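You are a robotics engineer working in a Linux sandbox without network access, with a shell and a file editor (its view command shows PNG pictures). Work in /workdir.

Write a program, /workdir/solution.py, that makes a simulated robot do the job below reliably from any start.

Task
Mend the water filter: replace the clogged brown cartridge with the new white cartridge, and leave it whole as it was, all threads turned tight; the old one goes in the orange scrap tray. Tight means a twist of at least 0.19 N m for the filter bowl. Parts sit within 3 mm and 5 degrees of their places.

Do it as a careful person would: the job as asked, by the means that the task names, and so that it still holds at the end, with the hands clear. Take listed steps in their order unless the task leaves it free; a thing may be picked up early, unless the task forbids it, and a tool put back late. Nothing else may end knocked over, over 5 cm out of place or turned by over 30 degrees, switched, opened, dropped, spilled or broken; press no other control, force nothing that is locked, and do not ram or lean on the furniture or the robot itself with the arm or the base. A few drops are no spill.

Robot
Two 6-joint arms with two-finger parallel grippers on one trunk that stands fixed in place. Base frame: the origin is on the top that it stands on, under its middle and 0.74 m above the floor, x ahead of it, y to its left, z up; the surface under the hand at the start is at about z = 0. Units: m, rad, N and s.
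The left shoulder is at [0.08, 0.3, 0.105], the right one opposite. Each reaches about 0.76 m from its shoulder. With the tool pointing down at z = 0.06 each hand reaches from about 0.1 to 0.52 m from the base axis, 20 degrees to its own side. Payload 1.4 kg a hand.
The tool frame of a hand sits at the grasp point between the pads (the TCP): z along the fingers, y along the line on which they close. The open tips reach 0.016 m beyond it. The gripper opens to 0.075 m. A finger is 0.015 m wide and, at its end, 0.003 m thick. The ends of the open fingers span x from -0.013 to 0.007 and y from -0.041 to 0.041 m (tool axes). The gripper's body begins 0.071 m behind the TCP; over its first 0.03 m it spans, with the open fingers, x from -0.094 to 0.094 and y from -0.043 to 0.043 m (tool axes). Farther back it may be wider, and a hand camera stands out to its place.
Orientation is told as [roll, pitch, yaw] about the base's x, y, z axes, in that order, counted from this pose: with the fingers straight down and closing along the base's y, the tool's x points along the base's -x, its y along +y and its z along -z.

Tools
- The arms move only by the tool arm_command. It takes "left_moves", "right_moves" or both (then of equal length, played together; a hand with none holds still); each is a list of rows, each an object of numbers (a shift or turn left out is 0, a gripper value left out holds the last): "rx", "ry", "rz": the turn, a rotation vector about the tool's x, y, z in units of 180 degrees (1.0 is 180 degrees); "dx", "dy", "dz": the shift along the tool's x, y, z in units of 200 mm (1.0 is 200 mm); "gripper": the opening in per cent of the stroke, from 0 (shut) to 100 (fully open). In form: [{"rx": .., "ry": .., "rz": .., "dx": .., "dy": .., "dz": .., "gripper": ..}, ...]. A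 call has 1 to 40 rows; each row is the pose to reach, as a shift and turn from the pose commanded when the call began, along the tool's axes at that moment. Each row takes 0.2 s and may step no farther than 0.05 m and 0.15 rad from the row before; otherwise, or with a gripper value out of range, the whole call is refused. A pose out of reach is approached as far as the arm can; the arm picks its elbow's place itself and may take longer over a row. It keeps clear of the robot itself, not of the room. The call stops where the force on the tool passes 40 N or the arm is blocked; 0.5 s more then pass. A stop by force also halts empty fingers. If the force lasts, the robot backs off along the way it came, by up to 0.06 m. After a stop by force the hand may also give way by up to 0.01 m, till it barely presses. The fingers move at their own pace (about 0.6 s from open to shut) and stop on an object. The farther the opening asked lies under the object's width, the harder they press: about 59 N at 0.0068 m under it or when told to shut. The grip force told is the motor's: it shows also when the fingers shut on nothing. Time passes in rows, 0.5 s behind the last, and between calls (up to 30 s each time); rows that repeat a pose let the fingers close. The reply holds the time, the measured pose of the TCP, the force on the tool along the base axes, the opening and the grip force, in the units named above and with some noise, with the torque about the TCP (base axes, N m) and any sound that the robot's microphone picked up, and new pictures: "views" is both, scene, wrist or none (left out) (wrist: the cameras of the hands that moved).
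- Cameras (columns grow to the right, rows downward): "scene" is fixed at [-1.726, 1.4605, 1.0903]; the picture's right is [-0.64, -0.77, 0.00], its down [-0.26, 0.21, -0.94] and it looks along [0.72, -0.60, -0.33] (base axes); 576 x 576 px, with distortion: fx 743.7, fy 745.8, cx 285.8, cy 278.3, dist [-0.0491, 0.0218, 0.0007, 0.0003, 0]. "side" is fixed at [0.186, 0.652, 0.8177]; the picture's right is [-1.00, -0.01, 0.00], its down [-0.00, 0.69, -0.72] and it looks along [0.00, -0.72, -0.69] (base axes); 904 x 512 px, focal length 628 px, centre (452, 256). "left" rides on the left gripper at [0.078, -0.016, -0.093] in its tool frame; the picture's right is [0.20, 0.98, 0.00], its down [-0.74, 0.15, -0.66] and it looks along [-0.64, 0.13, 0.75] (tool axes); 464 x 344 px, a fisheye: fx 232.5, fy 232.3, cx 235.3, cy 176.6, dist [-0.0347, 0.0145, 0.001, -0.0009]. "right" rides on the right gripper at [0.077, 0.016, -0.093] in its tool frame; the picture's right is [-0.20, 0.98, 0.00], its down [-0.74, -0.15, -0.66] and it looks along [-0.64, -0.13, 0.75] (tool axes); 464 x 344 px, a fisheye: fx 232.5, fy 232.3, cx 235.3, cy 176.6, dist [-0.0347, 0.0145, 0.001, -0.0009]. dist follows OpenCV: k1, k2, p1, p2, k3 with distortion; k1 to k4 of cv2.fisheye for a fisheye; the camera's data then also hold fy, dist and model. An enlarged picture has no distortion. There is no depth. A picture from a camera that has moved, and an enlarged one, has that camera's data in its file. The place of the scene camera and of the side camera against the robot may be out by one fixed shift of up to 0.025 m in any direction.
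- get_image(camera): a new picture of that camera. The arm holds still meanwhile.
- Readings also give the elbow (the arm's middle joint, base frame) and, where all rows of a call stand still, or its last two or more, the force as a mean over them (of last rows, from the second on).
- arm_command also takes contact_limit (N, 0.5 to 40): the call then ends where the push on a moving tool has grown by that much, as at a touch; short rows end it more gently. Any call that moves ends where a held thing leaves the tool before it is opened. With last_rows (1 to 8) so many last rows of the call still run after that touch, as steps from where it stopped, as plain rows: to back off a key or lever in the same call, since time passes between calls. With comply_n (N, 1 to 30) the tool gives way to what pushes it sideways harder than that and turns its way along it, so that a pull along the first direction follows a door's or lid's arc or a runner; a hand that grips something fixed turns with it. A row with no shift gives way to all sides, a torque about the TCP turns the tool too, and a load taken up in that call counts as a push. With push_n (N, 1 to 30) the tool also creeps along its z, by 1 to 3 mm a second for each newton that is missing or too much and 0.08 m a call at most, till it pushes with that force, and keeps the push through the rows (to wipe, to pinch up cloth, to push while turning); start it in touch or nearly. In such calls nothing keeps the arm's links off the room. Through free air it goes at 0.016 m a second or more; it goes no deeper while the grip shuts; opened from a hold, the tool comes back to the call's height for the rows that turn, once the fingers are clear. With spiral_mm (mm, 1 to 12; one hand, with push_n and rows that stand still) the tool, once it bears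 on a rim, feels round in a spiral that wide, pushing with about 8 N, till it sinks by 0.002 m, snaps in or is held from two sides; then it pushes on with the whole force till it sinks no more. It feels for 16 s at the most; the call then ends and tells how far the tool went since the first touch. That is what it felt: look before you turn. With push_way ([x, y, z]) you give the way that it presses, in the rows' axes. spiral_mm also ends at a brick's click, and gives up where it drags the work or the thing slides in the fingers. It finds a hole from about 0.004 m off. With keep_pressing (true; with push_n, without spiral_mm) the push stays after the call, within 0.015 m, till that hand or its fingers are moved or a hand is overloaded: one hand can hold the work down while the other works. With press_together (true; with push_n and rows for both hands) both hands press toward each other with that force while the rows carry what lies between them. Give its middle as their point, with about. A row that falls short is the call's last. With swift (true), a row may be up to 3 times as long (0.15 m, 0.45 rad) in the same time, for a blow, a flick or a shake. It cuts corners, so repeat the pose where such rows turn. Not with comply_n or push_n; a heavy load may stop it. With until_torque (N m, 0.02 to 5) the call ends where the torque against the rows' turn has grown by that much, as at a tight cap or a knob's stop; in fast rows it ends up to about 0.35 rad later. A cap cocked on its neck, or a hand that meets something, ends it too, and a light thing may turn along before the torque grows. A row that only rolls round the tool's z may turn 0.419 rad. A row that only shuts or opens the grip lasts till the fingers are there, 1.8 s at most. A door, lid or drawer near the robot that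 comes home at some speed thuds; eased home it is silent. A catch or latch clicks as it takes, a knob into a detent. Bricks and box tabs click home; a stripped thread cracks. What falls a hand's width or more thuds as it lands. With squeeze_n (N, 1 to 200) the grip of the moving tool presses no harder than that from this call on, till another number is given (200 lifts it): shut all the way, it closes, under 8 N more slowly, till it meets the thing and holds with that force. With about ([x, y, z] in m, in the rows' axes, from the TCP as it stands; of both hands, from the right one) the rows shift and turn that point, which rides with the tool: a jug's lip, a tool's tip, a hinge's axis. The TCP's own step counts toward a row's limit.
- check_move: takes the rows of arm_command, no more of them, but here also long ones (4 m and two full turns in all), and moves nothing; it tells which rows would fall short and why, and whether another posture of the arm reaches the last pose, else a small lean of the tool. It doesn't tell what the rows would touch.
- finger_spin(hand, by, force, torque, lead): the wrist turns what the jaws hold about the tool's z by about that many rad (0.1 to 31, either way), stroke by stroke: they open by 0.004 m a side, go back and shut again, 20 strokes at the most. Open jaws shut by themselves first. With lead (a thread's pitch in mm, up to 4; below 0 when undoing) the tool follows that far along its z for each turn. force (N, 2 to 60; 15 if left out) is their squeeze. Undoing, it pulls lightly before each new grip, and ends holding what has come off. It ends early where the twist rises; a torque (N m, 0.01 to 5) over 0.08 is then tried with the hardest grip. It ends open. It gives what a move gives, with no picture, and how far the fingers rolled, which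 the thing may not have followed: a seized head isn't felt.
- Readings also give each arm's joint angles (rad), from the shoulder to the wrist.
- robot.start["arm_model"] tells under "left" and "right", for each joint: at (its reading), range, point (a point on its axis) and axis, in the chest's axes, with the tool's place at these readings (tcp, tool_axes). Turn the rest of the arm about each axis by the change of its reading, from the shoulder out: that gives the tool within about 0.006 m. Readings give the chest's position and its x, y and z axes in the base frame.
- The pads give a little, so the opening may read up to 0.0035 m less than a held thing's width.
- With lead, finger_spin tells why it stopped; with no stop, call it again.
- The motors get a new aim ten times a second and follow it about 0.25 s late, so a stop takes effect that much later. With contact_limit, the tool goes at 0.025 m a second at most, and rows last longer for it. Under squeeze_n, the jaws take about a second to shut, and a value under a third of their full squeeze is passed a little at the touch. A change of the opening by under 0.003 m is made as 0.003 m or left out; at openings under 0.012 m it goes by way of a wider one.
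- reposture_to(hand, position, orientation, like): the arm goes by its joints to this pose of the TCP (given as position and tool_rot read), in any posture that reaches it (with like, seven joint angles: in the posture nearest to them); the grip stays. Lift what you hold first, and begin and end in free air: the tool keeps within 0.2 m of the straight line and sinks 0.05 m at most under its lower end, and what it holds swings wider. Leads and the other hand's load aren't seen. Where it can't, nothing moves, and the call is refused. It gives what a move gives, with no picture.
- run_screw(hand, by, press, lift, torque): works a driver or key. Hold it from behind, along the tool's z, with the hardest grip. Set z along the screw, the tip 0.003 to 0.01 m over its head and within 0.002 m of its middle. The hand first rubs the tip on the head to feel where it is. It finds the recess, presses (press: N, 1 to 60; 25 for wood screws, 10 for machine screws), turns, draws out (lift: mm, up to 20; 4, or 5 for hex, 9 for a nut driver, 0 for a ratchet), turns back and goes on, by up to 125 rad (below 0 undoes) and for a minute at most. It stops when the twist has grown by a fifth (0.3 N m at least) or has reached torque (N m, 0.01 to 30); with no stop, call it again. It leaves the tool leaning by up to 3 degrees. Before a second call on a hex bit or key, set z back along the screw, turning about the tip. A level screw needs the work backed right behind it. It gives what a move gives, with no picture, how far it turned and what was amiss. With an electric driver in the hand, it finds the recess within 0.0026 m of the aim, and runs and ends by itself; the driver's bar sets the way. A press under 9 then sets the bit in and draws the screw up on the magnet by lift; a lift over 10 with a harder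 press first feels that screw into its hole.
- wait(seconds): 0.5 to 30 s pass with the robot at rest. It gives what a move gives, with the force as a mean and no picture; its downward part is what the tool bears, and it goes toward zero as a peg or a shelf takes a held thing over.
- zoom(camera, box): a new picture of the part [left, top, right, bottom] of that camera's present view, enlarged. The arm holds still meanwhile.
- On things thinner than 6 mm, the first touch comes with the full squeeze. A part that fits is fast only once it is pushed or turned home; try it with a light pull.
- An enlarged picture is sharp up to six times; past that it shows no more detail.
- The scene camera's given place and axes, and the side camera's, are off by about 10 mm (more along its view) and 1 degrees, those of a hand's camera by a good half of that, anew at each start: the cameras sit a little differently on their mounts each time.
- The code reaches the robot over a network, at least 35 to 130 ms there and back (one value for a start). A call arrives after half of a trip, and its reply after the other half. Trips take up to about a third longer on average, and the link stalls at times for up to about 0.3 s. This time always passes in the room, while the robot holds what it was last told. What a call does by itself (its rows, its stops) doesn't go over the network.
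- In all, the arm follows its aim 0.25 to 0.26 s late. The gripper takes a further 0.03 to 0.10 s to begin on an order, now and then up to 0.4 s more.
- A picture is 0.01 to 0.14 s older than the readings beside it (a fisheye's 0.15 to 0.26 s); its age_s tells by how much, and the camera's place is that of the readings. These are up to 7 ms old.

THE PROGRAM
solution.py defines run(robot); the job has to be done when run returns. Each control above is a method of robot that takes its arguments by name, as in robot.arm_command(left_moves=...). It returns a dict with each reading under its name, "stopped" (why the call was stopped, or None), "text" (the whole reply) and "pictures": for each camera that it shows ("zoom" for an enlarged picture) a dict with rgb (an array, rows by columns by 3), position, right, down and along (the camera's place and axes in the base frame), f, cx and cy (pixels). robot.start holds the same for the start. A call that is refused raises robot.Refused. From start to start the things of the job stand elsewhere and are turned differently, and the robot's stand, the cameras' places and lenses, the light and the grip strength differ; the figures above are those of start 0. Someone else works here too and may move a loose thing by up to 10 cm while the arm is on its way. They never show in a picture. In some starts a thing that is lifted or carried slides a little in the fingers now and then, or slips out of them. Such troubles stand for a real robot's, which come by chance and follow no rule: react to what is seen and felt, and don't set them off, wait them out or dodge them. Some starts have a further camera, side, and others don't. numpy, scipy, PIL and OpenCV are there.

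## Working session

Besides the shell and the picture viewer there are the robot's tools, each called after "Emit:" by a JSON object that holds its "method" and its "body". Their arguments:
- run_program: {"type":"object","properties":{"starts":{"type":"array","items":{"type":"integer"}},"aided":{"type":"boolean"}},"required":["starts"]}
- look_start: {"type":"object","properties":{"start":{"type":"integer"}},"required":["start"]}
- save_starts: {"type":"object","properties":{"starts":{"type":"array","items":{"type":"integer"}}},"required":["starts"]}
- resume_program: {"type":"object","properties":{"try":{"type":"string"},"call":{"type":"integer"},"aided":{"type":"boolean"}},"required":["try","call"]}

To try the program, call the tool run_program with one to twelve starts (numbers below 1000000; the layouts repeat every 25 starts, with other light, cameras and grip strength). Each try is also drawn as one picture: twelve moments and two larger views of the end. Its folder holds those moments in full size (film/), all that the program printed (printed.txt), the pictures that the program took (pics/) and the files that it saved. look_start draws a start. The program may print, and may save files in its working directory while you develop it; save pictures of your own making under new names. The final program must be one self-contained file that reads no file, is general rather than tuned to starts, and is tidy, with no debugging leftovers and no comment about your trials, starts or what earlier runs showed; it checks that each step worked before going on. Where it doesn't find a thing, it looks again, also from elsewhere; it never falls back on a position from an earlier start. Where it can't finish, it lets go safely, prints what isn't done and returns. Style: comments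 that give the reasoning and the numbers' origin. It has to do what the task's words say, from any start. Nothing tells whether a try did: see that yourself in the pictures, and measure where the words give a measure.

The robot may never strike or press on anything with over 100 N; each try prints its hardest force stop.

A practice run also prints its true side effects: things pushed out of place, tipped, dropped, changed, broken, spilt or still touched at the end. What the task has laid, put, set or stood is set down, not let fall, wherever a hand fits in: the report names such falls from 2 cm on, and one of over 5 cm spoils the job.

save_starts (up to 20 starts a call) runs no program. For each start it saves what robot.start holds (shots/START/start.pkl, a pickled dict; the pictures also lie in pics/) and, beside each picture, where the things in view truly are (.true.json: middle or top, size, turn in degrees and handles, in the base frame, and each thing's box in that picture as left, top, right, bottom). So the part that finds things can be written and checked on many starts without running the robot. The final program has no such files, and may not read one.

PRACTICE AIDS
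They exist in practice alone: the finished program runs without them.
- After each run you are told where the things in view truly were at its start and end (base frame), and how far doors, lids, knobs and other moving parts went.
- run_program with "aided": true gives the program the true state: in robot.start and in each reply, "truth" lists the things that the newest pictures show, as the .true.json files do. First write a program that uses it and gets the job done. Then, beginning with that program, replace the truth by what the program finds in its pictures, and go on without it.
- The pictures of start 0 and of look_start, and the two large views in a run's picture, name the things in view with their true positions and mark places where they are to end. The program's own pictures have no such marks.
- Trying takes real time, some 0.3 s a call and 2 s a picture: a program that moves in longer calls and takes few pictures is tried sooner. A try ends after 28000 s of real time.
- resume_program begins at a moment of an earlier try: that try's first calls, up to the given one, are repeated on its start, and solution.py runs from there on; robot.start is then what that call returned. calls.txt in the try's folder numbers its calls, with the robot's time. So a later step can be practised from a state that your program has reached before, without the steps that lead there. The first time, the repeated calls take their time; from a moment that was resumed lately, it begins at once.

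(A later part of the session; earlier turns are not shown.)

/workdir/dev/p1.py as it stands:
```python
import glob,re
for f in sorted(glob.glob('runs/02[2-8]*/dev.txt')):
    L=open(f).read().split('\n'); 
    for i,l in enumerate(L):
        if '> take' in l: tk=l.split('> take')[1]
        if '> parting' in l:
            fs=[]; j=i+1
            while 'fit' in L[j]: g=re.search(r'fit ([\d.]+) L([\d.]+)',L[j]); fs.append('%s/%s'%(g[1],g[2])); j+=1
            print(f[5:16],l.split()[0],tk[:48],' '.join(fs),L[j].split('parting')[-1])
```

```bash
cd /workdir && cat src/p1.py src/p2.py
```

```text
"""Mend the water filter: swap the clogged brown cartridge for the white one.

From the bottom up the filter is: a base bolted to the table, the brown
cartridge, a mesh, the resin cartridge, a mesh, the carbon cartridge, the green
strainer, and over them all the screwed-on bowl. Each part has a spigot on top
and a socket below. A cartridge sits loose on its spigot; the meshes and the
strainer are push fits, so each comes up with the cartridge under it.

The arms' readings are a centimetre out, and the spigots allow about 2 mm. So
the readings only steer short moves: before every grasp and every fit the hand's
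own camera measures the parts against the fingers and against each other.

Units are m, rad and N. A pose is a pair (position, rotation matrix).
"""
import itertools
from collections import namedtuple

import cv2
import numpy as np
from scipy.sparse.csgraph import dijkstra
from scipy.spatial import ConvexHull
from scipy.spatial.distance import cdist
from scipy.spatial.transform import Rotation


class Trouble(Exception):
    """A step did not work out."""


class Blocked(Trouble):
    """An arm finds no clear way to where it should go."""


# ---------------------------------------------------------------- geometry

UP = np.array([0.0, 0.0, 1.0])
LEVEL = np.eye(3)
DOWN = np.diag([-1.0, 1.0, -1.0])  # the tool's axes with the fingers straight down
DEG = np.pi / 180
norm = np.linalg.norm


def rot(vector):
    vector = np.asarray(vector, float)
    return Rotation.from_rotvec(vector.reshape(-1, 3)).as_matrix().reshape(vector.shape + (3,))


def rotvec(R):
    return Rotation.from_matrix(R).as_rotvec()


def yawed(angle):
    return rot(np.multiply.outer(angle, UP))


def heading(angle):
    return np.stack([np.cos(angle), np.sin(angle), 0 * angle], -1)


def bearing(vector):
    return np.arctan2(vector[..., 1], vector[..., 0])


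def leaning(yaw, tilt):
    """The tool with its fingers tilted from straight down toward the heading yaw."""
    return yawed(yaw) @ rot(np.multiply.outer(tilt, [0, -1, 0])) @ DOWN


def swing(a, b):
    """The shortest rotation vector that turns the unit vector a into b."""
    axis = np.cross(a, b)
    return axis * np.arctan2(norm(axis), a @ b) / (norm(axis) + 1e-12)


def compose(a, b):
    """Pose b, given in the axes of pose a (or of many poses a), in the outer axes."""
    return a[0] + a[1] @ b[0], a[1] @ b[1]


def inverse(a):
    return -a[1].T @ a[0], a[1].T


def shifted(pose, by):
    return pose[0] + by, pose[1]


def backed(pose, distance):
    """The tool drawn back along its fingers."""
    return pose[0] - distance * pose[1][..., 2], pose[1]


def raised(pose, height):
    """A thing moved along its own axis."""
    return backed(pose, -height)


def mated(slot, seat, R):
    """The tool's pose, near the orientation R, that puts slot (in tool axes) on seat, axis to axis."""
    R = rot(swing(R @ slot[1][:, 2], seat[1][:, 2])) @ R
    return seat[0] - R @ slot[0], R


def arc(pose, axis, angle, step, lead=0.0):
    """Poses that swing about the z of the pose axis, and rise along it by lead for each turn."""
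    angles = np.linspace(0, angle, int(abs(angle) / step) + 2)
    turns = rot(np.outer(angles, axis[1][:, 2]))
    places = axis[0] + turns @ (pose[0] - axis[0]) + np.outer(lead * angles / (2 * np.pi), axis[1][:, 2])
    return list(zip(places, turns @ pose[1]))


def circle(radius, z, n=12):
    return radius * heading(np.arange(n) * 2 * np.pi / n) + z * UP


def between(a, b, n):
    """n poses in even steps from a to b, without a itself."""
    turn = rotvec(b[1] @ a[1].T)
    return [(a[0] + (b[0] - a[0]) * k / n, rot(turn * k / n) @ a[1]) for k in range(1, n + 1)]


# -------------------------------------------------------------- kinematics
# Lengths and joint ranges are those of robot.start["arm_model"].

UPPER_ARM, FOREARM, ELBOW_KINK = 0.264, 0.2522, 0.2403
SHOULDER_OUT, SHOULDER_UP, WRIST_LINK = 0.02, 0.105, 0.074
WRIST = np.array([-0.044, 0.0, -0.167])  # where the last two axes cross, in tool axes
JOINT_LOW = np.array([-2.58, -1.53, 0.04, -1.53, -1.53, -2.05])
JOINT_HIGH = np.array([2.58, 2.05, 3.05, 1.53, 1.53, 2.05])


def solve_arm(foot, p, R):
    """Joint angles for tool poses, how far they are inside their ranges, and the arm's corners."""
    wrist = p + R @ WRIST
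    azimuth = bearing(wrist - foot)
    out, across = heading(azimuth), heading(azimuth + np.pi / 2)
    x, z = R[..., 0], R[..., 2]
    pitch = np.arctan2((z * out).sum(-1), z[..., 2]) % (2 * np.pi)
    side = np.arcsin(np.clip((z * across).sum(-1), -1, 1))
    link = np.sin(pitch)[..., None] * out + np.cos(pitch)[..., None] * UP
    back = np.cross(across, link)
    roll = np.arctan2((np.cross(back, x) * z).sum(-1), (back * x).sum(-1))
    shoulder, knuckle = foot + SHOULDER_OUT * out + SHOULDER_UP * UP, wrist - WRIST_LINK * link
    span = knuckle - shoulder
    length = norm(span, axis=-1)
    bend = np.arccos(np.clip((length**2 - UPPER_ARM**2 - FOREARM**2) / (2 * UPPER_ARM * FOREARM), -1, 1))
    lift = np.arctan2((span * out).sum(-1), span[..., 2]) - np.arctan2(
        FOREARM * np.sin(bend), UPPER_ARM + FOREARM * np.cos(bend))
    q = np.stack([azimuth, lift, bend + ELBOW_KINK, pitch - lift - bend - ELBOW_KINK, side, roll], -1)
    # A stretched elbow or a wrist over the foot's axis needs wide swings for small steps.
    room = np.minimum.reduce([np.minimum(q - JOINT_LOW, JOINT_HIGH - q).min(-1), 5 * (0.515 - length),
                              10 * (((wrist - foot) * out).sum(-1) - 0.05)])
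    elbow = shoulder + UPPER_ARM * (np.sin(lift)[..., None] * out + np.cos(lift)[..., None] * UP)
    return q, room, (shoulder, elbow, knuckle, wrist, back)


def tool_at(foot, q):
    """The tool's poses at these joint angles."""
    azimuth, lift, bend, wrist_pitch, side, roll = np.moveaxis(q, -1, 0)[..., None]
    out, across = heading(azimuth[..., 0]), heading(azimuth[..., 0] + np.pi / 2)
    upper, fore, link = (np.sin(angle) * out + np.cos(angle) * UP
                         for angle in (lift, lift + bend - ELBOW_KINK, lift + bend + wrist_pitch))
    wrist = foot + SHOULDER_OUT * out + SHOULDER_UP * UP + UPPER_ARM * upper + FOREARM * fore + WRIST_LINK * link
    z, back = np.cos(side) * link + np.sin(side) * across, np.cross(across, link)
    x = np.cos(roll) * back + np.sin(roll) * np.cross(z, back)
    R = np.stack([x, np.cross(z, x), z], -1)
    return wrist - R @ WRIST, R


# --------------------------------------------------------------- obstacles
# An obstacle is a function that gives each point's distance from it.

def post(centre, radius, top):
    def distance(X):
        out, over = norm(X[..., :2] - centre[:2], axis=-1) - radius, X[..., 2] - top
        return np.hypot(np.maximum(out, 0), np.maximum(over, 0)) + np.minimum(np.maximum(out, over), 0)
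    return distance


def convex(pose, faces):
    """A body bounded by faces (normal, offset) in its own axes."""
    normals = np.array([n for n, _ in faces], float)
    offsets = np.array([d for _, d in faces])
    return lambda X: ((X - pose[0]) @ pose[1] @ normals.T - offsets).max(-1)


def block(pose, half_x, half_y, top):
    def distance(X):
        local = (X - pose[0]) @ pose[1]
        beyond = np.concatenate([abs(local[..., :2]), local[..., 2:]], -1) - [half_x, half_y, top]
        return norm(np.maximum(beyond, 0), axis=-1) + np.minimum(beyond.max(-1), 0)
    return distance


def rod(a, b, radius):
    def distance(X):
        along = ((X - a) * (b - a)).sum(-1) / ((b - a)**2).sum(-1)
        return norm(X - a - np.clip(along, 0, 1)[..., None] * (b - a), axis=-1) - radius
    return distance


def balls(centres, radii):
    return lambda X: (cdist(X.reshape(-1, 3), centres) - radii).min(-1).reshape(X.shape[:-1])


def fixtures():
    """The table and the robot's own mast, which leans back from a round foot at the origin."""
    return {"table": lambda X: X[..., 2],
            "mast foot": post(np.zeros(3), 0.048, 0.085),
            "mast": rod(np.array([0, 0, 0.06]), np.array([-0.085, 0, 0.6]), 0.025)}


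# The hand as balls (x, y, z, radius) in tool axes, sized from pictures of it and from
# the robot's description. A finger's y counts from its inner face.
FINGER_BALLS = np.array([[1, 2, 10, 7], [-6, 4, -8, 12], [-22, 6, -24, 12], [0, 10, -32, 14],
                         [-42, 12, -46, 17], [-2, 15, -55, 18], [-70, 12, -66, 15]]) / 1000
PALM_BALLS = np.array([[x, y, -89, 18] for x in (-78, -44, -10) for y in (-32, 0, 32)]
                      + [[-44, 0, -125, 36], [30, 0, -100, 12], [55, 0, -100, 12]]) / 1000
CAMERA_BALL = np.array([0.083, 0.016, -0.099, 0.019])  # on the right hand; mirrored on the left


# -------------------------------------------------------------------- arms

FULL_OPENING = 0.075
DRAG = np.array([0.13, 0.16, 0.13, 0.5, 0.45, 0.5]) * DEG  # two thirds of the lag that friction gives each joint
LEVER = np.array([0.3, 0.3, 0.3, 0.24, 0.17, 0.12])  # about how far the hand moves per radian of each joint


def camera_pose(picture):
    axes = np.transpose([picture[name] for name in ("right", "down", "along")])
    return np.array(picture["position"], float), Rotation.from_matrix(axes).as_matrix()


class Arm:
    """One arm: its readings, its shape, and moves that check their own outcome."""

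    def __init__(self, robot, side, room):
        self.robot, self.side, self.room = robot, side, room
        self.mirror = np.array([1, 1 if side == "right" else -1, 1])
        self.foot = np.array(robot.start["arm_model"][side]["point"][0]) * [1, 1, 0]
        self.other = None
        self.held = None  # the pile in the fingers, with its pose in tool axes
        self.hold = self.stance = None  # how it was taken, and how it seemed to lean as it stood
        self.way_out = None  # where to draw back to while the hand is at work on something
        self.rest = self.look_pose(-30, 0, 0.3)  # with the elbow over the foot, out of the other hand's way
        self.failed = []  # joint angles at which something went wrong
        self.table_tint = None
        self.note(robot.start)
        # The camera's pose in tool axes, as the robot gives it and as measured.
        self.given_camera = self.camera = compose(inverse(self.pose), camera_pose(robot.start["pictures"][side]))
        self.aim = self.pose  # the commanded pose; the soft joints rest a few mm off it

    def note(self, reply):
        def read(name):
            return np.array(reply[f"{self.side}_{name}"], float)
        self.pose = read("position"), Rotation.from_euler("xyz", read("tool_rot")).as_matrix() @ DOWN
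        self.force, self.torque, self.gap = read("ft_force"), read("torque"), float(read("finger_gap"))

    def azimuth(self, point):
        return bearing(point - self.foot)

    def body(self, p, R, opening=None):
        """Balls that cover the arm at these poses: 13 for the links, then palm, fingers and load.

        With an opening, the hand is taken to be empty and that far open.
        """
        _, room, (shoulder, elbow, knuckle, wrist, back) = solve_arm(self.foot, p, R)
        links = [shoulder + (elbow - shoulder) * t for t in np.linspace(0, 1, 6)]
        links += [elbow + (knuckle - elbow) * t for t in np.linspace(0.2, 1, 5)] + [wrist, wrist - 0.06 * back]
        radii = [0.05] + [0.035] * 4 + [0.045] + [0.03] * 4 + [0.04, 0.036, 0.036]
        finger = FINGER_BALLS + [0, (opening or self.gap) / 2, 0, 0]
        hand = np.vstack([PALM_BALLS, CAMERA_BALL * [*self.mirror, 1], finger, finger * [1, -1, 1, 1]]
                         + ([self.held.balls()] if self.held and not opening else []))
        centres = p[..., None, :] + hand[:, :3] @ np.swapaxes(R, -1, -2)
        return np.concatenate([np.stack(links, -2), centres], -2), np.r_[radii, hand[:, 3]], room

    def clearance(self, p, R, target=None, opening=None):
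        """Least distance from anything at each pose; the end of a joint's range counts as near.

        With a target, the poses are those of some later work on it: the hand may meet
        it, the fingers may come near the table, and the other arm will be at rest.
        """
        centres, radii, room = self.body(p, R, opening)
        hand, fingers = 13, 14 + len(PALM_BALLS)
        other = self.other.body(*self.other.rest, FULL_OPENING) if target else self.other.body(*self.other.pose)
        other[1][5] = 0.09  # the robot's own guard keeps this far from an elbow
        obstacles = {**self.room, "arm": balls(*other[:2]), "its foot": post(self.other.foot, 0.05, 0.1)}
        least = 0.3 * (room - 0.03)
        for key, distance in obstacles.items():
            part = slice(1, hand if key is target else fingers if target and key == "table" else None)
            least = np.minimum(least, (distance(centres[..., part, :]) - radii[part]).min(-1))
        for own in (post(self.foot, 0.05, 0.14), rod(centres[..., :1, :], centres[..., 5:6, :], 0.036)):
            least = np.minimum(least, (own(centres[..., hand:, :]) - radii[hand:]).min(-1))
        return least

    def look_pose(self, inward, roll, reach=0.26):
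        """A pose high over everything: the leaflet is 0.265 m tall, and z = 0.33 needs this much tilt."""
        azimuth, roll = np.array([inward, roll]) * self.mirror[1] * DEG
        return self.foot + reach * heading(azimuth) + 0.33 * UP, leaning(azimuth, 52 * DEG) @ yawed(roll)

    def rows(self, poses, gripper=None):
        rows, last = [], np.zeros(3)
        for pose in poses:
            shift, turn = compose(inverse(self.aim), pose)
            turn = rotvec(turn)
            # Past half a turn the vector has to go on growing, or the wrist would go back the other way.
            last = min(turn, turn * (1 - 2 * np.pi / (norm(turn) + 1e-9)), key=lambda v: norm(v - last) + 1e-6 * norm(v))
            row = dict(zip(("dx", "dy", "dz", "rx", "ry", "rz"), np.r_[shift / 0.2, last / np.pi].tolist()))
            rows.append(row if gripper is None else dict(row, gripper=gripper))
        return rows

    def play(self, poses, gripper=None, **options):
        return play({self: poses}, gripper, **options)

    def reaches(self, poses):
        """Asks the robot, whose guard knows its shape better."""
        picks = np.unique(np.linspace(0, len(poses) - 1, min(len(poses), 40)).astype(int))
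        reply = self.robot.check_move(**{self.side + "_moves": self.rows([poses[k] for k in picks])})
        return "every row is in reach" in reply["text"]

    def line(self, pose, step=0.02, start=None):
        start = start or self.aim
        size = max(norm(pose[0] - start[0]), 0.2 * norm(rotvec(pose[1] @ start[1].T)))
        return between(start, pose, max(1, int(np.ceil(size / step))))

    def joints(self, pose):
        return solve_arm(self.foot, *pose)[0]

    def nudge(self, pose, step=0.01):
        """A short move in free air that allows for friction, so that the reading ends on pose.

        Any lag beyond friction's comes from a load or from a stop. Counting the aim anew leaves it in place.
        """
        now, goal = self.joints(self.pose), self.joints(pose)
        lag = np.clip(self.joints(self.aim) - now, -1.5 * DRAG, 1.5 * DRAG)
        self.aim = tool_at(self.foot, now + lag)
        lead = np.clip(lag + 3 * (goal - now), np.minimum(lag, -DRAG), np.maximum(lag, DRAG))
        aim = tool_at(self.foot, goal + lead)
        return self.play(self.line(aim, step) + [aim])

    def glide(self, pose, step=0.01):
        """Like nudge, where a stop means that something is in the way."""
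        stopped = self.nudge(pose, step)
        if stopped:
            raise Trouble(f"the {self.side} hand was stopped: {stopped}")

    def grip(self, opening, squeeze=200):
        self.play([self.aim], float(np.clip(opening / FULL_OPENING, 0, 1) * 100), squeeze_n=squeeze)

    def route(self, goal, upright, seed):
        """Poses from here to goal, along a roadmap of straight moves of the joints that favours open space.

        With upright the load leans by no more than 20 degrees on the way.
        """
        rng, count = np.random.default_rng(seed), 500 * (seed + 1)
        ends = np.array([self.joints(self.aim), self.joints(goal)])
        plumb = self.aim[1].T @ UP
        azimuth = rng.uniform(ends[:, 0].min() - 0.5, ends[:, 0].max() + 0.5, count)
        p = self.foot + rng.uniform(0.14, 0.38, (count, 1)) * heading(azimuth) + rng.uniform(0.1, 0.38, (count, 1)) * UP
        yaw = azimuth + rng.normal(0, 0.8, count)
        if upright:
            R = yawed(yaw - bearing(self.aim[1][:, 1]) + np.pi / 2) @ self.aim[1]
        else:
            R = leaning(yaw, rng.uniform(0, 90 * DEG, count)) @ yawed(rng.normal(0, 0.6, count))
        spread = solve_arm(self.foot, p, R)[0][self.clearance(p, R) > 0.025][:60 * (seed + 1)]
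        near = np.repeat(ends, 80, 0) + rng.normal(size=(160, 6)) * rng.uniform(0.05, 0.3, (160, 1))

        def clearance(q):
            p, R = tool_at(self.foot, q)
            return np.where(upright & (R[:, 2] @ plumb < np.cos(20 * DEG)), -1, self.clearance(p, R))

        def toll(clear):
            return 1 + (np.maximum(0.05 - clear, 0) / 0.012)**2

        near = near[np.argsort(-clearance(near).reshape(2, 80))[:, :12] + [[0], [80]]].reshape(-1, 6)
        nodes = np.vstack([ends, near, spread])
        least = min(0.012, clearance(ends).min() - 0.002)
        length = norm((nodes[:, None] - nodes) * LEVER, axis=-1) + 1e-6
        cost, checked = length + 0.03, set()  # what a move costs at least, until it has been checked
        while True:
            total, previous = dijkstra(np.where(np.isfinite(cost), cost, 0), indices=1, return_predecessors=True)
            if not np.isfinite(total[0]):
                return None
            chain = [0]
            while chain[-1] != 1:
                chain.append(previous[chain[-1]])
            unchecked = [move for move in zip(chain, chain[1:]) if move not in checked]
            if not unchecked:
                break
            for i, j in unchecked:
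                clear = clearance(np.linspace(nodes[i], nodes[j], int(length[i, j] / 0.015) + 2))
                cost[i, j] = cost[j, i] = (0.03 + length[i, j] * toll(clear).mean()) if clear.min() > least else np.inf
                checked |= {(i, j), (j, i)}
        q = np.vstack([np.linspace(nodes[i], nodes[j], int(length[i, j] / 0.004) + 2)[1:] for i, j in zip(chain, chain[1:])])
        poses = [self.aim]
        for pose in zip(*tool_at(self.foot, q)):
            if len(self.line(pose, 0.022, poses[-1])) > 1:
                poses.append(pose)
        return poses[1:] + self.line(goal, 0.022, poses[-1])

    def travel(self, goal):
        upright = bool(self.held) and CARBON in self.held.parts  # it stands loose on the mesh below it
        for seed in range(3):
            poses = self.route(goal, upright, seed)
            if poses and self.reaches(poses):
                stopped = self.play(poses + [goal])
                if stopped:
                    raise Trouble(f"the {self.side} arm was stopped on its way: {stopped}")
                return
        self.failed.append(self.joints(goal))
        raise Blocked(f"the {self.side} arm finds no clear way")


def play(moves, gripper=None, **options):
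    """Plays lists of poses on one or both arms. Returns why the robot stopped or fell short, or None."""
    count, robot = max(len(poses) for poses in moves.values()), next(iter(moves)).robot
    for first in range(0, count, 40):
        picks = range(first, min(first + 40, count))
        parts = {arm: [poses[min(k, len(poses) - 1)] for k in picks] for arm, poses in moves.items()}
        reply = robot.arm_command(**{arm.side + "_moves": arm.rows(poses, gripper) for arm, poses in parts.items()},
                                  **options)
        stopped = reply["stopped"] or ("out of reach" if "out of reach" in reply["text"] else None)
        for arm, poses in parts.items():
            arm.note(reply)
            arm.other.note(reply)
            arm.aim = arm.pose if stopped else poses[-1]
        if stopped:
            return stopped
    return None


def rise(arm):
    """Poses from the start up to looking height, before anything is known of the table.

    The hand tilts late, unless its reach asks for it sooner, and its camera keeps over one
    spot. So it sweeps little space that it didn't fill at the start.
    """
    p, R = arm.aim
    azimuth, camera = arm.azimuth(p), CAMERA_BALL[:3] * [1, 0, 1]
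    poses, spot = [arm.aim], p + R @ camera
    for z in np.linspace(p[2], 0.33, 16)[1:]:
        tilts = np.linspace(np.interp(z, [0.17, 0.33], [0, 50]), 60, 40) * DEG
        turned = rot(-np.outer(tilts, heading(azimuth + np.pi / 2))) @ R
        places = (spot - turned @ camera) * [1, 1, 0] + z * UP
        k = np.argmax(solve_arm(arm.foot, places, turned)[1] > 0.06)
        poses += arm.line((places[k], turned[k]), 0.025, poses[-1])
    return poses[1:]
```

```bash
cd /workdir && cat src/p3.py src/p4.py
```

```text
# ------------------------------------------------------------------ shapes

class Shape:
    """The outline of a thing about its own z axis.

    Drums and open tubes (radius, bottom, top) hide what is behind them. Rings (radius, z), the
    two flanks of walls (radius, bottom, top) and straight lines (from, to) show as edges.
    """

    def __init__(self, drums=(), rings=(), walls=(), lines=(), tubes=()):
        self.drums, self.rings, self.walls, self.lines, self.tubes = map(list, (drums, rings, walls, lines, tubes))

    def __add__(self, other):
        return Shape(**{kind: items + vars(other)[kind] for kind, items in vars(self).items()})

    def raised(self, by):
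        drums, walls, tubes = ([(r, a + by, b + by) for r, a, b in items] for items in (self.drums, self.walls, self.tubes))
        return Shape(drums, [(r, z + by) for r, z in self.rings], walls, [(a + by * UP, b + by * UP) for a, b in self.lines], tubes)

    def edges(self, eye, step):
        """Points about step apart on the edges that show from eye, and the edges' directions there."""
        points, tangents, lines = [], [], list(self.lines)
        for radius, z in self.rings:
            ring = circle(radius, z, int(2 * np.pi * radius / step) + 6)
            points.append(ring)
            tangents.append(np.cross(UP, ring) / radius)
        for radius, bottom, top in self.walls:
            flank = np.arccos(min(radius / norm(eye[:2]), 1))
            for side in radius * heading(bearing(eye) + np.array([flank, -flank])):
                lines.append((side + bottom * UP, side + top * UP))
        for a, b in lines:
            n = int(norm(b - a) / step) + 1
            points.append(a + np.outer((np.arange(n) + 0.5) / n, b - a))
            tangents.append(np.tile((b - a) / norm(b - a), (n, 1)))
        points, tangents = np.vstack(points), np.vstack(tangents)
        shown = ~self.hides(points, eye)
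        return points[shown], tangents[shown]

    def hides(self, points, eye):
        way, hidden = eye - points + 1e-9, np.zeros(len(points), bool)
        a, b, c = ((u[:, :2] * v[:, :2]).sum(1) for u, v in ((way, way), (points, way), (points, points)))
        for k, (radius, bottom, top) in enumerate(self.drums + self.tubes):  # shrunk a little, not to hide its own edges
            root = np.sqrt(np.maximum(b * b - a * (c - (radius - 2e-4)**2), 0))
            near, far = (-root - b) / a, (root - b) / a
            caps = np.sort([(bottom + 1e-4 - points[:, 2]) / way[:, 2], (top - 1e-4 - points[:, 2]) / way[:, 2]], 0).clip(0, 1)
            through = (k >= len(self.drums)) & (near < caps[0]) & (caps[1] < far)
            hidden |= (np.minimum(far, caps[1]) > np.maximum(near, caps[0])) & ~through
        return hidden


def drum(radius, bottom, top):
    return Shape([(radius, bottom, top)], [(radius, bottom), (radius, top)], [(radius, bottom, top)])


def polygon(corners, closed=True):
    corners = np.array(corners, float)
    return Shape(lines=list(zip(corners, np.roll(corners, -1, 0)))[:None if closed else -1])


def rectangle(half_x, half_y, z):
    return np.array([[half_x, half_y, z], [-half_x, half_y, z], [-half_x, -half_y, z], [half_x, -half_y, z]])


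# The right hand at full opening (x, y, z in mm, tool axes; the left is its mirror image), measured
# from its camera's pictures: the finger edges that always show, and the corners of a finger and the palm.
FINGER_EDGES = np.array([
    [(5, 37.7, 16), (-3, 37.3, 14.5)], [(5, -38.3, 15.6), (-3, -37.6, 14.3)],
    [(-5.1, 36.9, 13), (-44.9, 39, -36.1)], [(-5, -37.2, 13), (-45.1, -38.1, -36)],
    [(5.9, 40.3, 15), (8.2, 43.9, -11.9)], [(6.2, -40.7, 15), (8, -43.5, -12)],
    [(7.5, 45, -14), (-4.9, 68, -41.5)], [(7.3, -44.9, -14), (-3, -69.7, -40.7)]]) / 1000
FINGER_CORNERS = np.array([(7, 36.5, 17), (-4, 36.5, 16), (7, 42, 17), (-57, 37.5, -48), (15, 37.5, -66),
                           (-4, 71, -41), (-12, 74, -50), (8, 62, -70), (-60, 58, -70)]) / 1000
PALM_CORNERS = np.array(list(itertools.product((-96, 8), (-62, 62), (-68, -110)))) / 1000


# ------------------------------------------------------------------- views

Sight = namedtuple("Sight", "pose match length")  # match: the share of the edges, that long in all, that fit


class View:
    """A hand camera's picture, placed by the arm's readings and the camera's measured mount."""

    def __init__(self, arm, picture):
        self.arm, self.rgb = arm, picture["rgb"]
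        self.tool = compose(camera_pose(picture), inverse(arm.given_camera))
        self.eye, self.axes = compose(self.tool, arm.camera)
        self.focal = np.array([picture["f"], picture.get("fy", picture["f"])])
        self.centre, self.lens = np.array([picture["cx"], picture["cy"]]), np.r_[1, picture["dist"][:4]]
        finger = FINGER_CORNERS - [0, (FULL_OPENING - arm.gap) / 2, 0]
        self.hand = [ConvexHull(corners).equations for corners in (finger, finger * [1, -1, 1], PALM_CORNERS)]
        self.screens = []  # (shape, pose) of whatever else stands in the way
        # Logarithms make edges and colours the same in light and shade. Colour edges count double.
        logs = np.log(self.rgb.astype(np.float32) + 25)
        self.soft = cv2.GaussianBlur(2 * logs - logs.mean(2, keepdims=True), (0, 0), 0.8)

    def project(self, X):
        local = (X - self.eye) @ self.axes
        off = norm(local[..., :2], axis=-1) + 1e-12
        angle = np.arctan2(off, local[..., 2])
        bent = angle * np.polyval(self.lens[::-1], np.minimum(angle**2, 2.5))
        return local[..., :2] * (bent / off)[..., None] * self.focal + self.centre

    def shows(self, X):
        """Which points are inside the picture, whose corners past 1.09 rad are black, and not hidden."""
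        pixels = self.project(X)
        shown = ((pixels > 4) & (pixels < np.array(self.rgb.shape[1::-1]) - 5)).all(-1)
        shown &= norm((pixels - self.centre) / self.focal, axis=-1) < 1.07
        eye, local = ((Y - self.tool[0]) @ self.tool[1] for Y in (self.eye, X))
        for faces in self.hand:  # with a margin, or its strong edges would be taken for a faint one beside them
            rate = (local - eye) @ faces[:, :3].T
            crossing = (0.0015 - faces[:, :3] @ eye - faces[:, 3]) / (rate + 1e-12)
            shown &= np.where(rate < 0, crossing, 0).max(-1) > np.where(rate < 0, np.inf, crossing).min(-1)
        for shape, (p, R) in self.screens:
            shown &= ~shape.hides((X - p) @ R, (self.eye - p) @ R)
        return shown

    def outline(self, shape, pose, pivot, step):
        """The shape's edges in the picture: pixels, normals, weights, and how they answer to its motion."""
        p, R = pose
        points, tangents = shape.edges((self.eye - p) @ R, step)
        X = p + points @ R.T
        shown = self.shows(X)
        X, tangents = X[shown], tangents[shown] @ R.T
        pixels = self.project(X)
        slopes = np.stack([(self.project(X + 1e-4 * axis) - pixels) / 1e-4 for axis in LEVEL], 2)
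        along = np.einsum("nij,nj->ni", slopes, tangents)
        normals = along[:, ::-1] * [1, -1] / norm(along, axis=1)[:, None]
        across = np.einsum("ni,nij->nj", normals, slopes)
        weights = norm(along, axis=1) / norm(across, axis=1)  # an edge seen end-on counts for little
        return pixels, normals, weights, np.hstack([across, np.cross(X - p - R @ pivot, across)])

    def contrast(self, pixels, normals, reach):
        """Edge strength across each point, out to reach pixels either way."""
        lines = pixels[:, None] + np.arange(-reach - 1, reach + 2)[:, None] * normals[:, None]
        total = 0
        for aside in (-2.5, -0.8, 0.8, 2.5):  # averaging along the edge mutes grain and speckle
            at = (lines + aside * (normals[:, ::-1] * [1, -1])[:, None]).astype(np.float32)
            total = total + cv2.remap(self.soft, at, None, cv2.INTER_LINEAR, borderMode=cv2.BORDER_REPLICATE)
        return norm(total[:, 2:] - total[:, :-2], axis=2) / 8

    def fit(self, shape, pose, spread, pivot=np.zeros(3), step=0.003):
        """Lays the shape on the picture's edges.

        The columns of spread are the likely errors of pose: a shift of pivot and a turn about it.
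        """
        rng, moved, size = np.random.default_rng(0), np.zeros(spread.shape[1]), spread.shape[1]
        for stage, scale in enumerate((1, 0.3, 0, 0, 0, 0)):
            pixels, normals, weights, slopes = self.outline(shape, pose, pivot, step if scale else step / 2)
            if len(pixels) < 15:
                return Sight(pose, 0.0, 0.0)
            slopes, each = slopes @ spread, np.arange(len(pixels))
            if scale:  # a random search over the whole spread, on edges that are blurred less and less
                scatter = scale * np.sqrt((slopes**2).sum(1).mean())
                reach = int(3.2 * scatter) + 5
                edges = self.contrast(pixels, normals, reach)
                edges /= edges + 0.05
                trials = rng.normal(size=(4000, size)) * scale
                for turn in range(7):
                    blur = max(1, scatter / 6 * 0.6**turn)
                    ridge = cv2.GaussianBlur(edges, (0, 1), blur) - cv2.GaussianBlur(edges, (0, 1), 3 * blur + 2)
                    ridge = np.pad(ridge / (ridge.std() + 1e-9), ((0, 0), (1, 1)))
                    at = np.rint(trials @ slopes.T).astype(int).clip(-reach - 1, reach + 1) + reach + 1
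                    score = ridge[each, at] @ weights / weights.sum() - 0.015 * ((trials + moved)**2).sum(1)
                    best = trials[np.argsort(-score)[:40]]
                    jitter = rng.normal(size=(1000, size)) * rng.uniform(0.08, 0.4, (1000, 1)) * scale * 0.65**turn
                    trials = np.vstack([best, np.repeat(best, 25, 0) + jitter])
                change = best[0]
            else:  # then least squares on the nearest edge, with strays weighted down
                reach = max(3, 7 - stage)
                edges, steps = self.contrast(pixels, normals, reach), np.arange(-reach, reach + 1)
                k = np.argmax(edges * np.exp(-0.5 * (steps / reach)**2), 1).clip(1, 2 * reach - 1)
                before, peak, after = (edges[each, k + d] for d in (-1, 0, 1))
                found = (peak >= np.maximum(before, after)) * weights * peak**2 / (peak**2 + 0.03**2)
                offsets = steps[k] + (0.5 * (before - after) / np.minimum(before - 2 * peak + after, -1e-6)).clip(-1, 1)
                change = np.zeros(size)
                for _ in range(5):
                    weighted = slopes.T * found / (1 + (offsets - slopes @ change)**2)**2 / 4
                    change = np.linalg.solve(weighted @ slopes + np.eye(size), weighted @ offsets - moved)
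            moved, motion = moved + change, spread @ change
            R = rot(motion[3:]) @ pose[1]
            pose = pose[0] + motion[:3] + (pose[1] - R) @ pivot, R
        match = found @ (abs(offsets - slopes @ change) < 1.2) / weights.sum()
        return Sight(pose, float(match), float(weights.sum() * step / 2))


def likely(shift, turn, axes=LEVEL):
    """A spread for View.fit from standard errors along and about the given axes."""
    return np.kron(np.eye(2), axes) * np.r_[np.broadcast_to(shift, 3), np.broadcast_to(turn, 3)]


def measure_mount(arm, picture):
    """The camera sits about 5 mm and 0.6 degrees off its given place; its own fingers show which way."""
    view = View(arm, picture)
    view.hand = []
    fingers = Shape(lines=FINGER_EDGES * arm.mirror)
    seen = view.fit(fingers, view.tool, likely(0.005, 0.01), arm.camera[0], 0.002)
    if seen.match > 0.75:
        arm.camera = compose(inverse(seen.pose), (view.eye, view.axes))


# ------------------------------------------------------------------ things
# Sizes are measured from pictures. A thing's z starts at its underside.
# Each thing has a shape for View.fit, a pattern of (colour, points, weight) for scan,
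# and a body for the arms to keep clear of.

Part = namedtuple("Part", "name radius height colour")
BASE = Part("base", 0.04, 0.042, "blue")
BROWN = Part("brown cartridge", 0.026, 0.025, "orange")
WHITE = Part("white cartridge", 0.026, 0.025, "white")
LOWER_MESH = Part("lower mesh", 0.0275, 0.01, "grey")
RESIN = Part("resin cartridge", 0.026, 0.025, "orange")
UPPER_MESH = Part("upper mesh", 0.0275, 0.01, "grey")
CARBON = Part("carbon cartridge", 0.026, 0.025, "grey")
STRAINER = Part("strainer", 0.0275, 0.0105, "green")
BOWL = Part("bowl", 0.034, 0.1455, "blue")
UPPER_PARTS = [RESIN, UPPER_MESH, CARBON, STRAINER]
CLOGGED = [BASE, BROWN, LOWER_MESH, *UPPER_PARTS, BOWL]
MENDED = [BASE, WHITE, LOWER_MESH, *UPPER_PARTS, BOWL]

SPIGOT = 0.007  # its height; it is 0.016 wide, with a 0.002 chamfer
BOWL_SEAT = 0.0345  # the tight bowl's rim over the table
BOWL_CAP = 0.1275  # the cap's top over the rim; the eight-sided knob stands on it
KNOB = 0.034  # across its flats
PITCH, THREAD = 0.002, 0.006  # the thread's pitch and length


def outline_of(part):
    if part is BASE:
        neck = Shape([(0.03, 0.032, 0.04)], [(0.038, 0.034)])
        return polygon(rectangle(0.084, 0.0525, 0.006)) + drum(0.04, 0.006, 0.032) + neck
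    if part is BOWL:  # clear between its blue collar and cap
        return Shape([(0.0335, 0, 0.012), (0.034, 0.1228, BOWL_CAP - 0.002), (0.017, BOWL_CAP, part.height)],
                     [(0.0306, 0.0117), (0.034, 0.1228), (0.0315, BOWL_CAP), (0.0176, part.height)],
                     [(0.0333, 0.012, 0.1228), (0.0176, BOWL_CAP, part.height)])
    return drum(part.radius, 0, part.height)


def border(half_x, half_y, z):
    corners = rectangle(half_x, half_y, z)
    return np.linspace(corners, np.roll(corners, -1, 0), 4, endpoint=False).reshape(-1, 3)


class Pile:
    """Parts that stand on one another: on the base, on the table or in a hand."""
    step = 0.003
    loose = THREAD  # how far a bowl on the base still has to be screwed down

    def __init__(self, parts, pose=None):
        self.parts, self.pose = list(parts), pose

    name = property(lambda self: "filter" if BASE in self.parts else self.parts[0].name)
    least_match = property(lambda self: 0.4 if BASE in self.parts else 0.5)  # the base's edges are blue on blue
    turns = property(lambda self: np.arange(0, 180 if BASE in self.parts else 1, 15) * DEG)
    reach = property(lambda self: 0.085 if BASE in self.parts else max(part.radius for part in self.parts))
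    top = property(lambda self: self.level(self.parts[-1]) + self.parts[-1].height)
    pivot = property(lambda self: self.top / 2 * UP)

    def level(self, part):
        if part is BOWL:
            return BOWL_SEAT + self.loose if BASE in self.parts else 0.0
        return sum(below.height for below in self.parts[:self.parts.index(part)])

    def shape(self):
        shape = sum((outline_of(part).raised(self.level(part)) for part in self.parts), Shape())
        if BOWL not in self.parts:
            return shape + Shape([(0.008, 0, 0.006)], [(0.004, SPIGOT)], [(0.008, 0, 0.005)]).raised(self.top)
        if BASE not in self.parts:
            return shape + Shape(rings=[(0.0335, 0)], walls=[(0.0335, 0, 0.012)])
        inside = Shape([(0.0275, BASE.height, 0.147)])  # seen through the bowl, its edges are too faint
        return outline_of(BASE) + outline_of(BOWL).raised(self.level(BOWL)) + inside

    def screen(self):
        """What the pile hides when it is held. The bowl is clear but for its collar and its cap."""
        if BOWL in self.parts:
            return Shape([(0.035, 0.12, BOWL_CAP)], tubes=[(0.0345, -0.001, 0.013), (0.0295, -0.001, 0.013)])
        return Shape([(self.reach, 0, self.top)])

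    def pattern(self):
        lid = self.parts[-1]
        top = circle(0.024, self.top - 0.02) if lid is BOWL else circle(0.017, self.top)
        if BASE in self.parts:
            return [(lid.colour, top, 0.4), ("blue", circle(0.032, 0.03), 0.2),
                    ("wood", border(0.07, 0.04, 0.006), -0.2), ("wood", border(0.1, 0.068, 0), 0.2)]
        return [(lid.colour, top, 0.6), ("wood", circle(self.reach + 0.017, min(self.top / 2, 0.012), 16), 0.4)]

    def body(self):
        centre = self.pose[0]
        pieces = [post(centre, 0.034, self.top - 0.018), post(centre, 0.018, self.top)] if BOWL in self.parts else [
            post(centre, 0.028, self.top), post(centre, 0.008, self.top + SPIGOT)]
        if BASE in self.parts:  # with its two pipe stubs and its plate
            pieces += [post(centre, 0.04, 0.034), block(self.pose, 0.067, 0.012, 0.032),
                       block(self.pose, 0.084, 0.0525, 0.008)]
        return lambda X: np.minimum.reduce([piece(X) for piece in pieces])

    def balls(self):
        """The pile as an arm's load."""
        levels = np.linspace(0.005, self.top - 0.003, int(self.top / 0.035) + 2)
        centres = np.vstack([circle(self.reach - 0.006, z, 8) for z in levels])
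        return np.c_[self.pose[0] + centres @ self.pose[1].T, np.full(len(centres), 0.009)]


def wall_behind(base, leaflet):
    """The base is bolted square to the table, 0.45 from its edge on the leaflet's side; there the wall rises."""
    back = base[1][:, 1] * np.sign((leaflet[0] - base[0]) @ base[1][:, 1])
    return lambda X: 0.45 - (X - base[0]) @ back


class Tray:
    name, pose, step, least_match = "scrap tray", None, 0.003, 0.7
    turns, reach, floor, top = np.arange(0, 180, 10) * DEG, 0.08, 0.004, 0.028
    pivot = top * UP

    def shape(self):
        return polygon(rectangle(0.065, 0.055, self.top))

    def pattern(self):
        inside = np.vstack([border(0.056, 0.046, self.top), circle(0.025, self.top, 6)])
        return [("orange", inside, 0.6), ("orange", border(0.076, 0.066, self.top), -0.4)]

    def body(self):
        return block(self.pose, 0.065, 0.055, self.top)


class Leaflet:
    """The instructions, a leaning board that is only in the way."""
    name, pose, step, least_match = "leaflet", None, 0.008, 0.75
    turns, pivot, reach = np.arange(0, 360, 8) * DEG, 0.1 * UP, 0.09
    corners = np.array([[-0.21, 0.028, 0.265], [-0.21, -0.097, 0], [0.21, -0.097, 0], [0.21, 0.028, 0.265]])

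    def shape(self):
        return polygon(self.corners, closed=False)  # its top edge is lost against the wall

    def pattern(self):
        sides = np.linspace(self.corners[1:3], self.corners[::3], 9)[1:8:2] * [0.9, 1, 1]
        face = np.linspace(sides[:, 0], sides[:, 1], 9).reshape(-1, 3).round(4)
        around = np.vstack([np.linspace([-0.2, -0.115, 0], [0.2, -0.115, 0], 9), rectangle(0.235, 0.015, 0) - [0, 0.085, 0]])
        return [("print", face, 0.6), ("wood", around, 0.4)]

    def body(self):
        """A wedge, grown by 0.015 since it is only seen from afar."""
        front = np.array([0, -0.265, 0.125]) / 0.293
        back = np.array([0, 0.265, 0.069]) / 0.274
        faces = [(front, 0.088), (back, 0.094), ((1, 0, 0), 0.21), ((-1, 0, 0), 0.21), (UP, 0.265), ((0, -1, 0), 0.097)]
        return convex(self.pose, [(normal, offset + 0.015) for normal, offset in faces])
```

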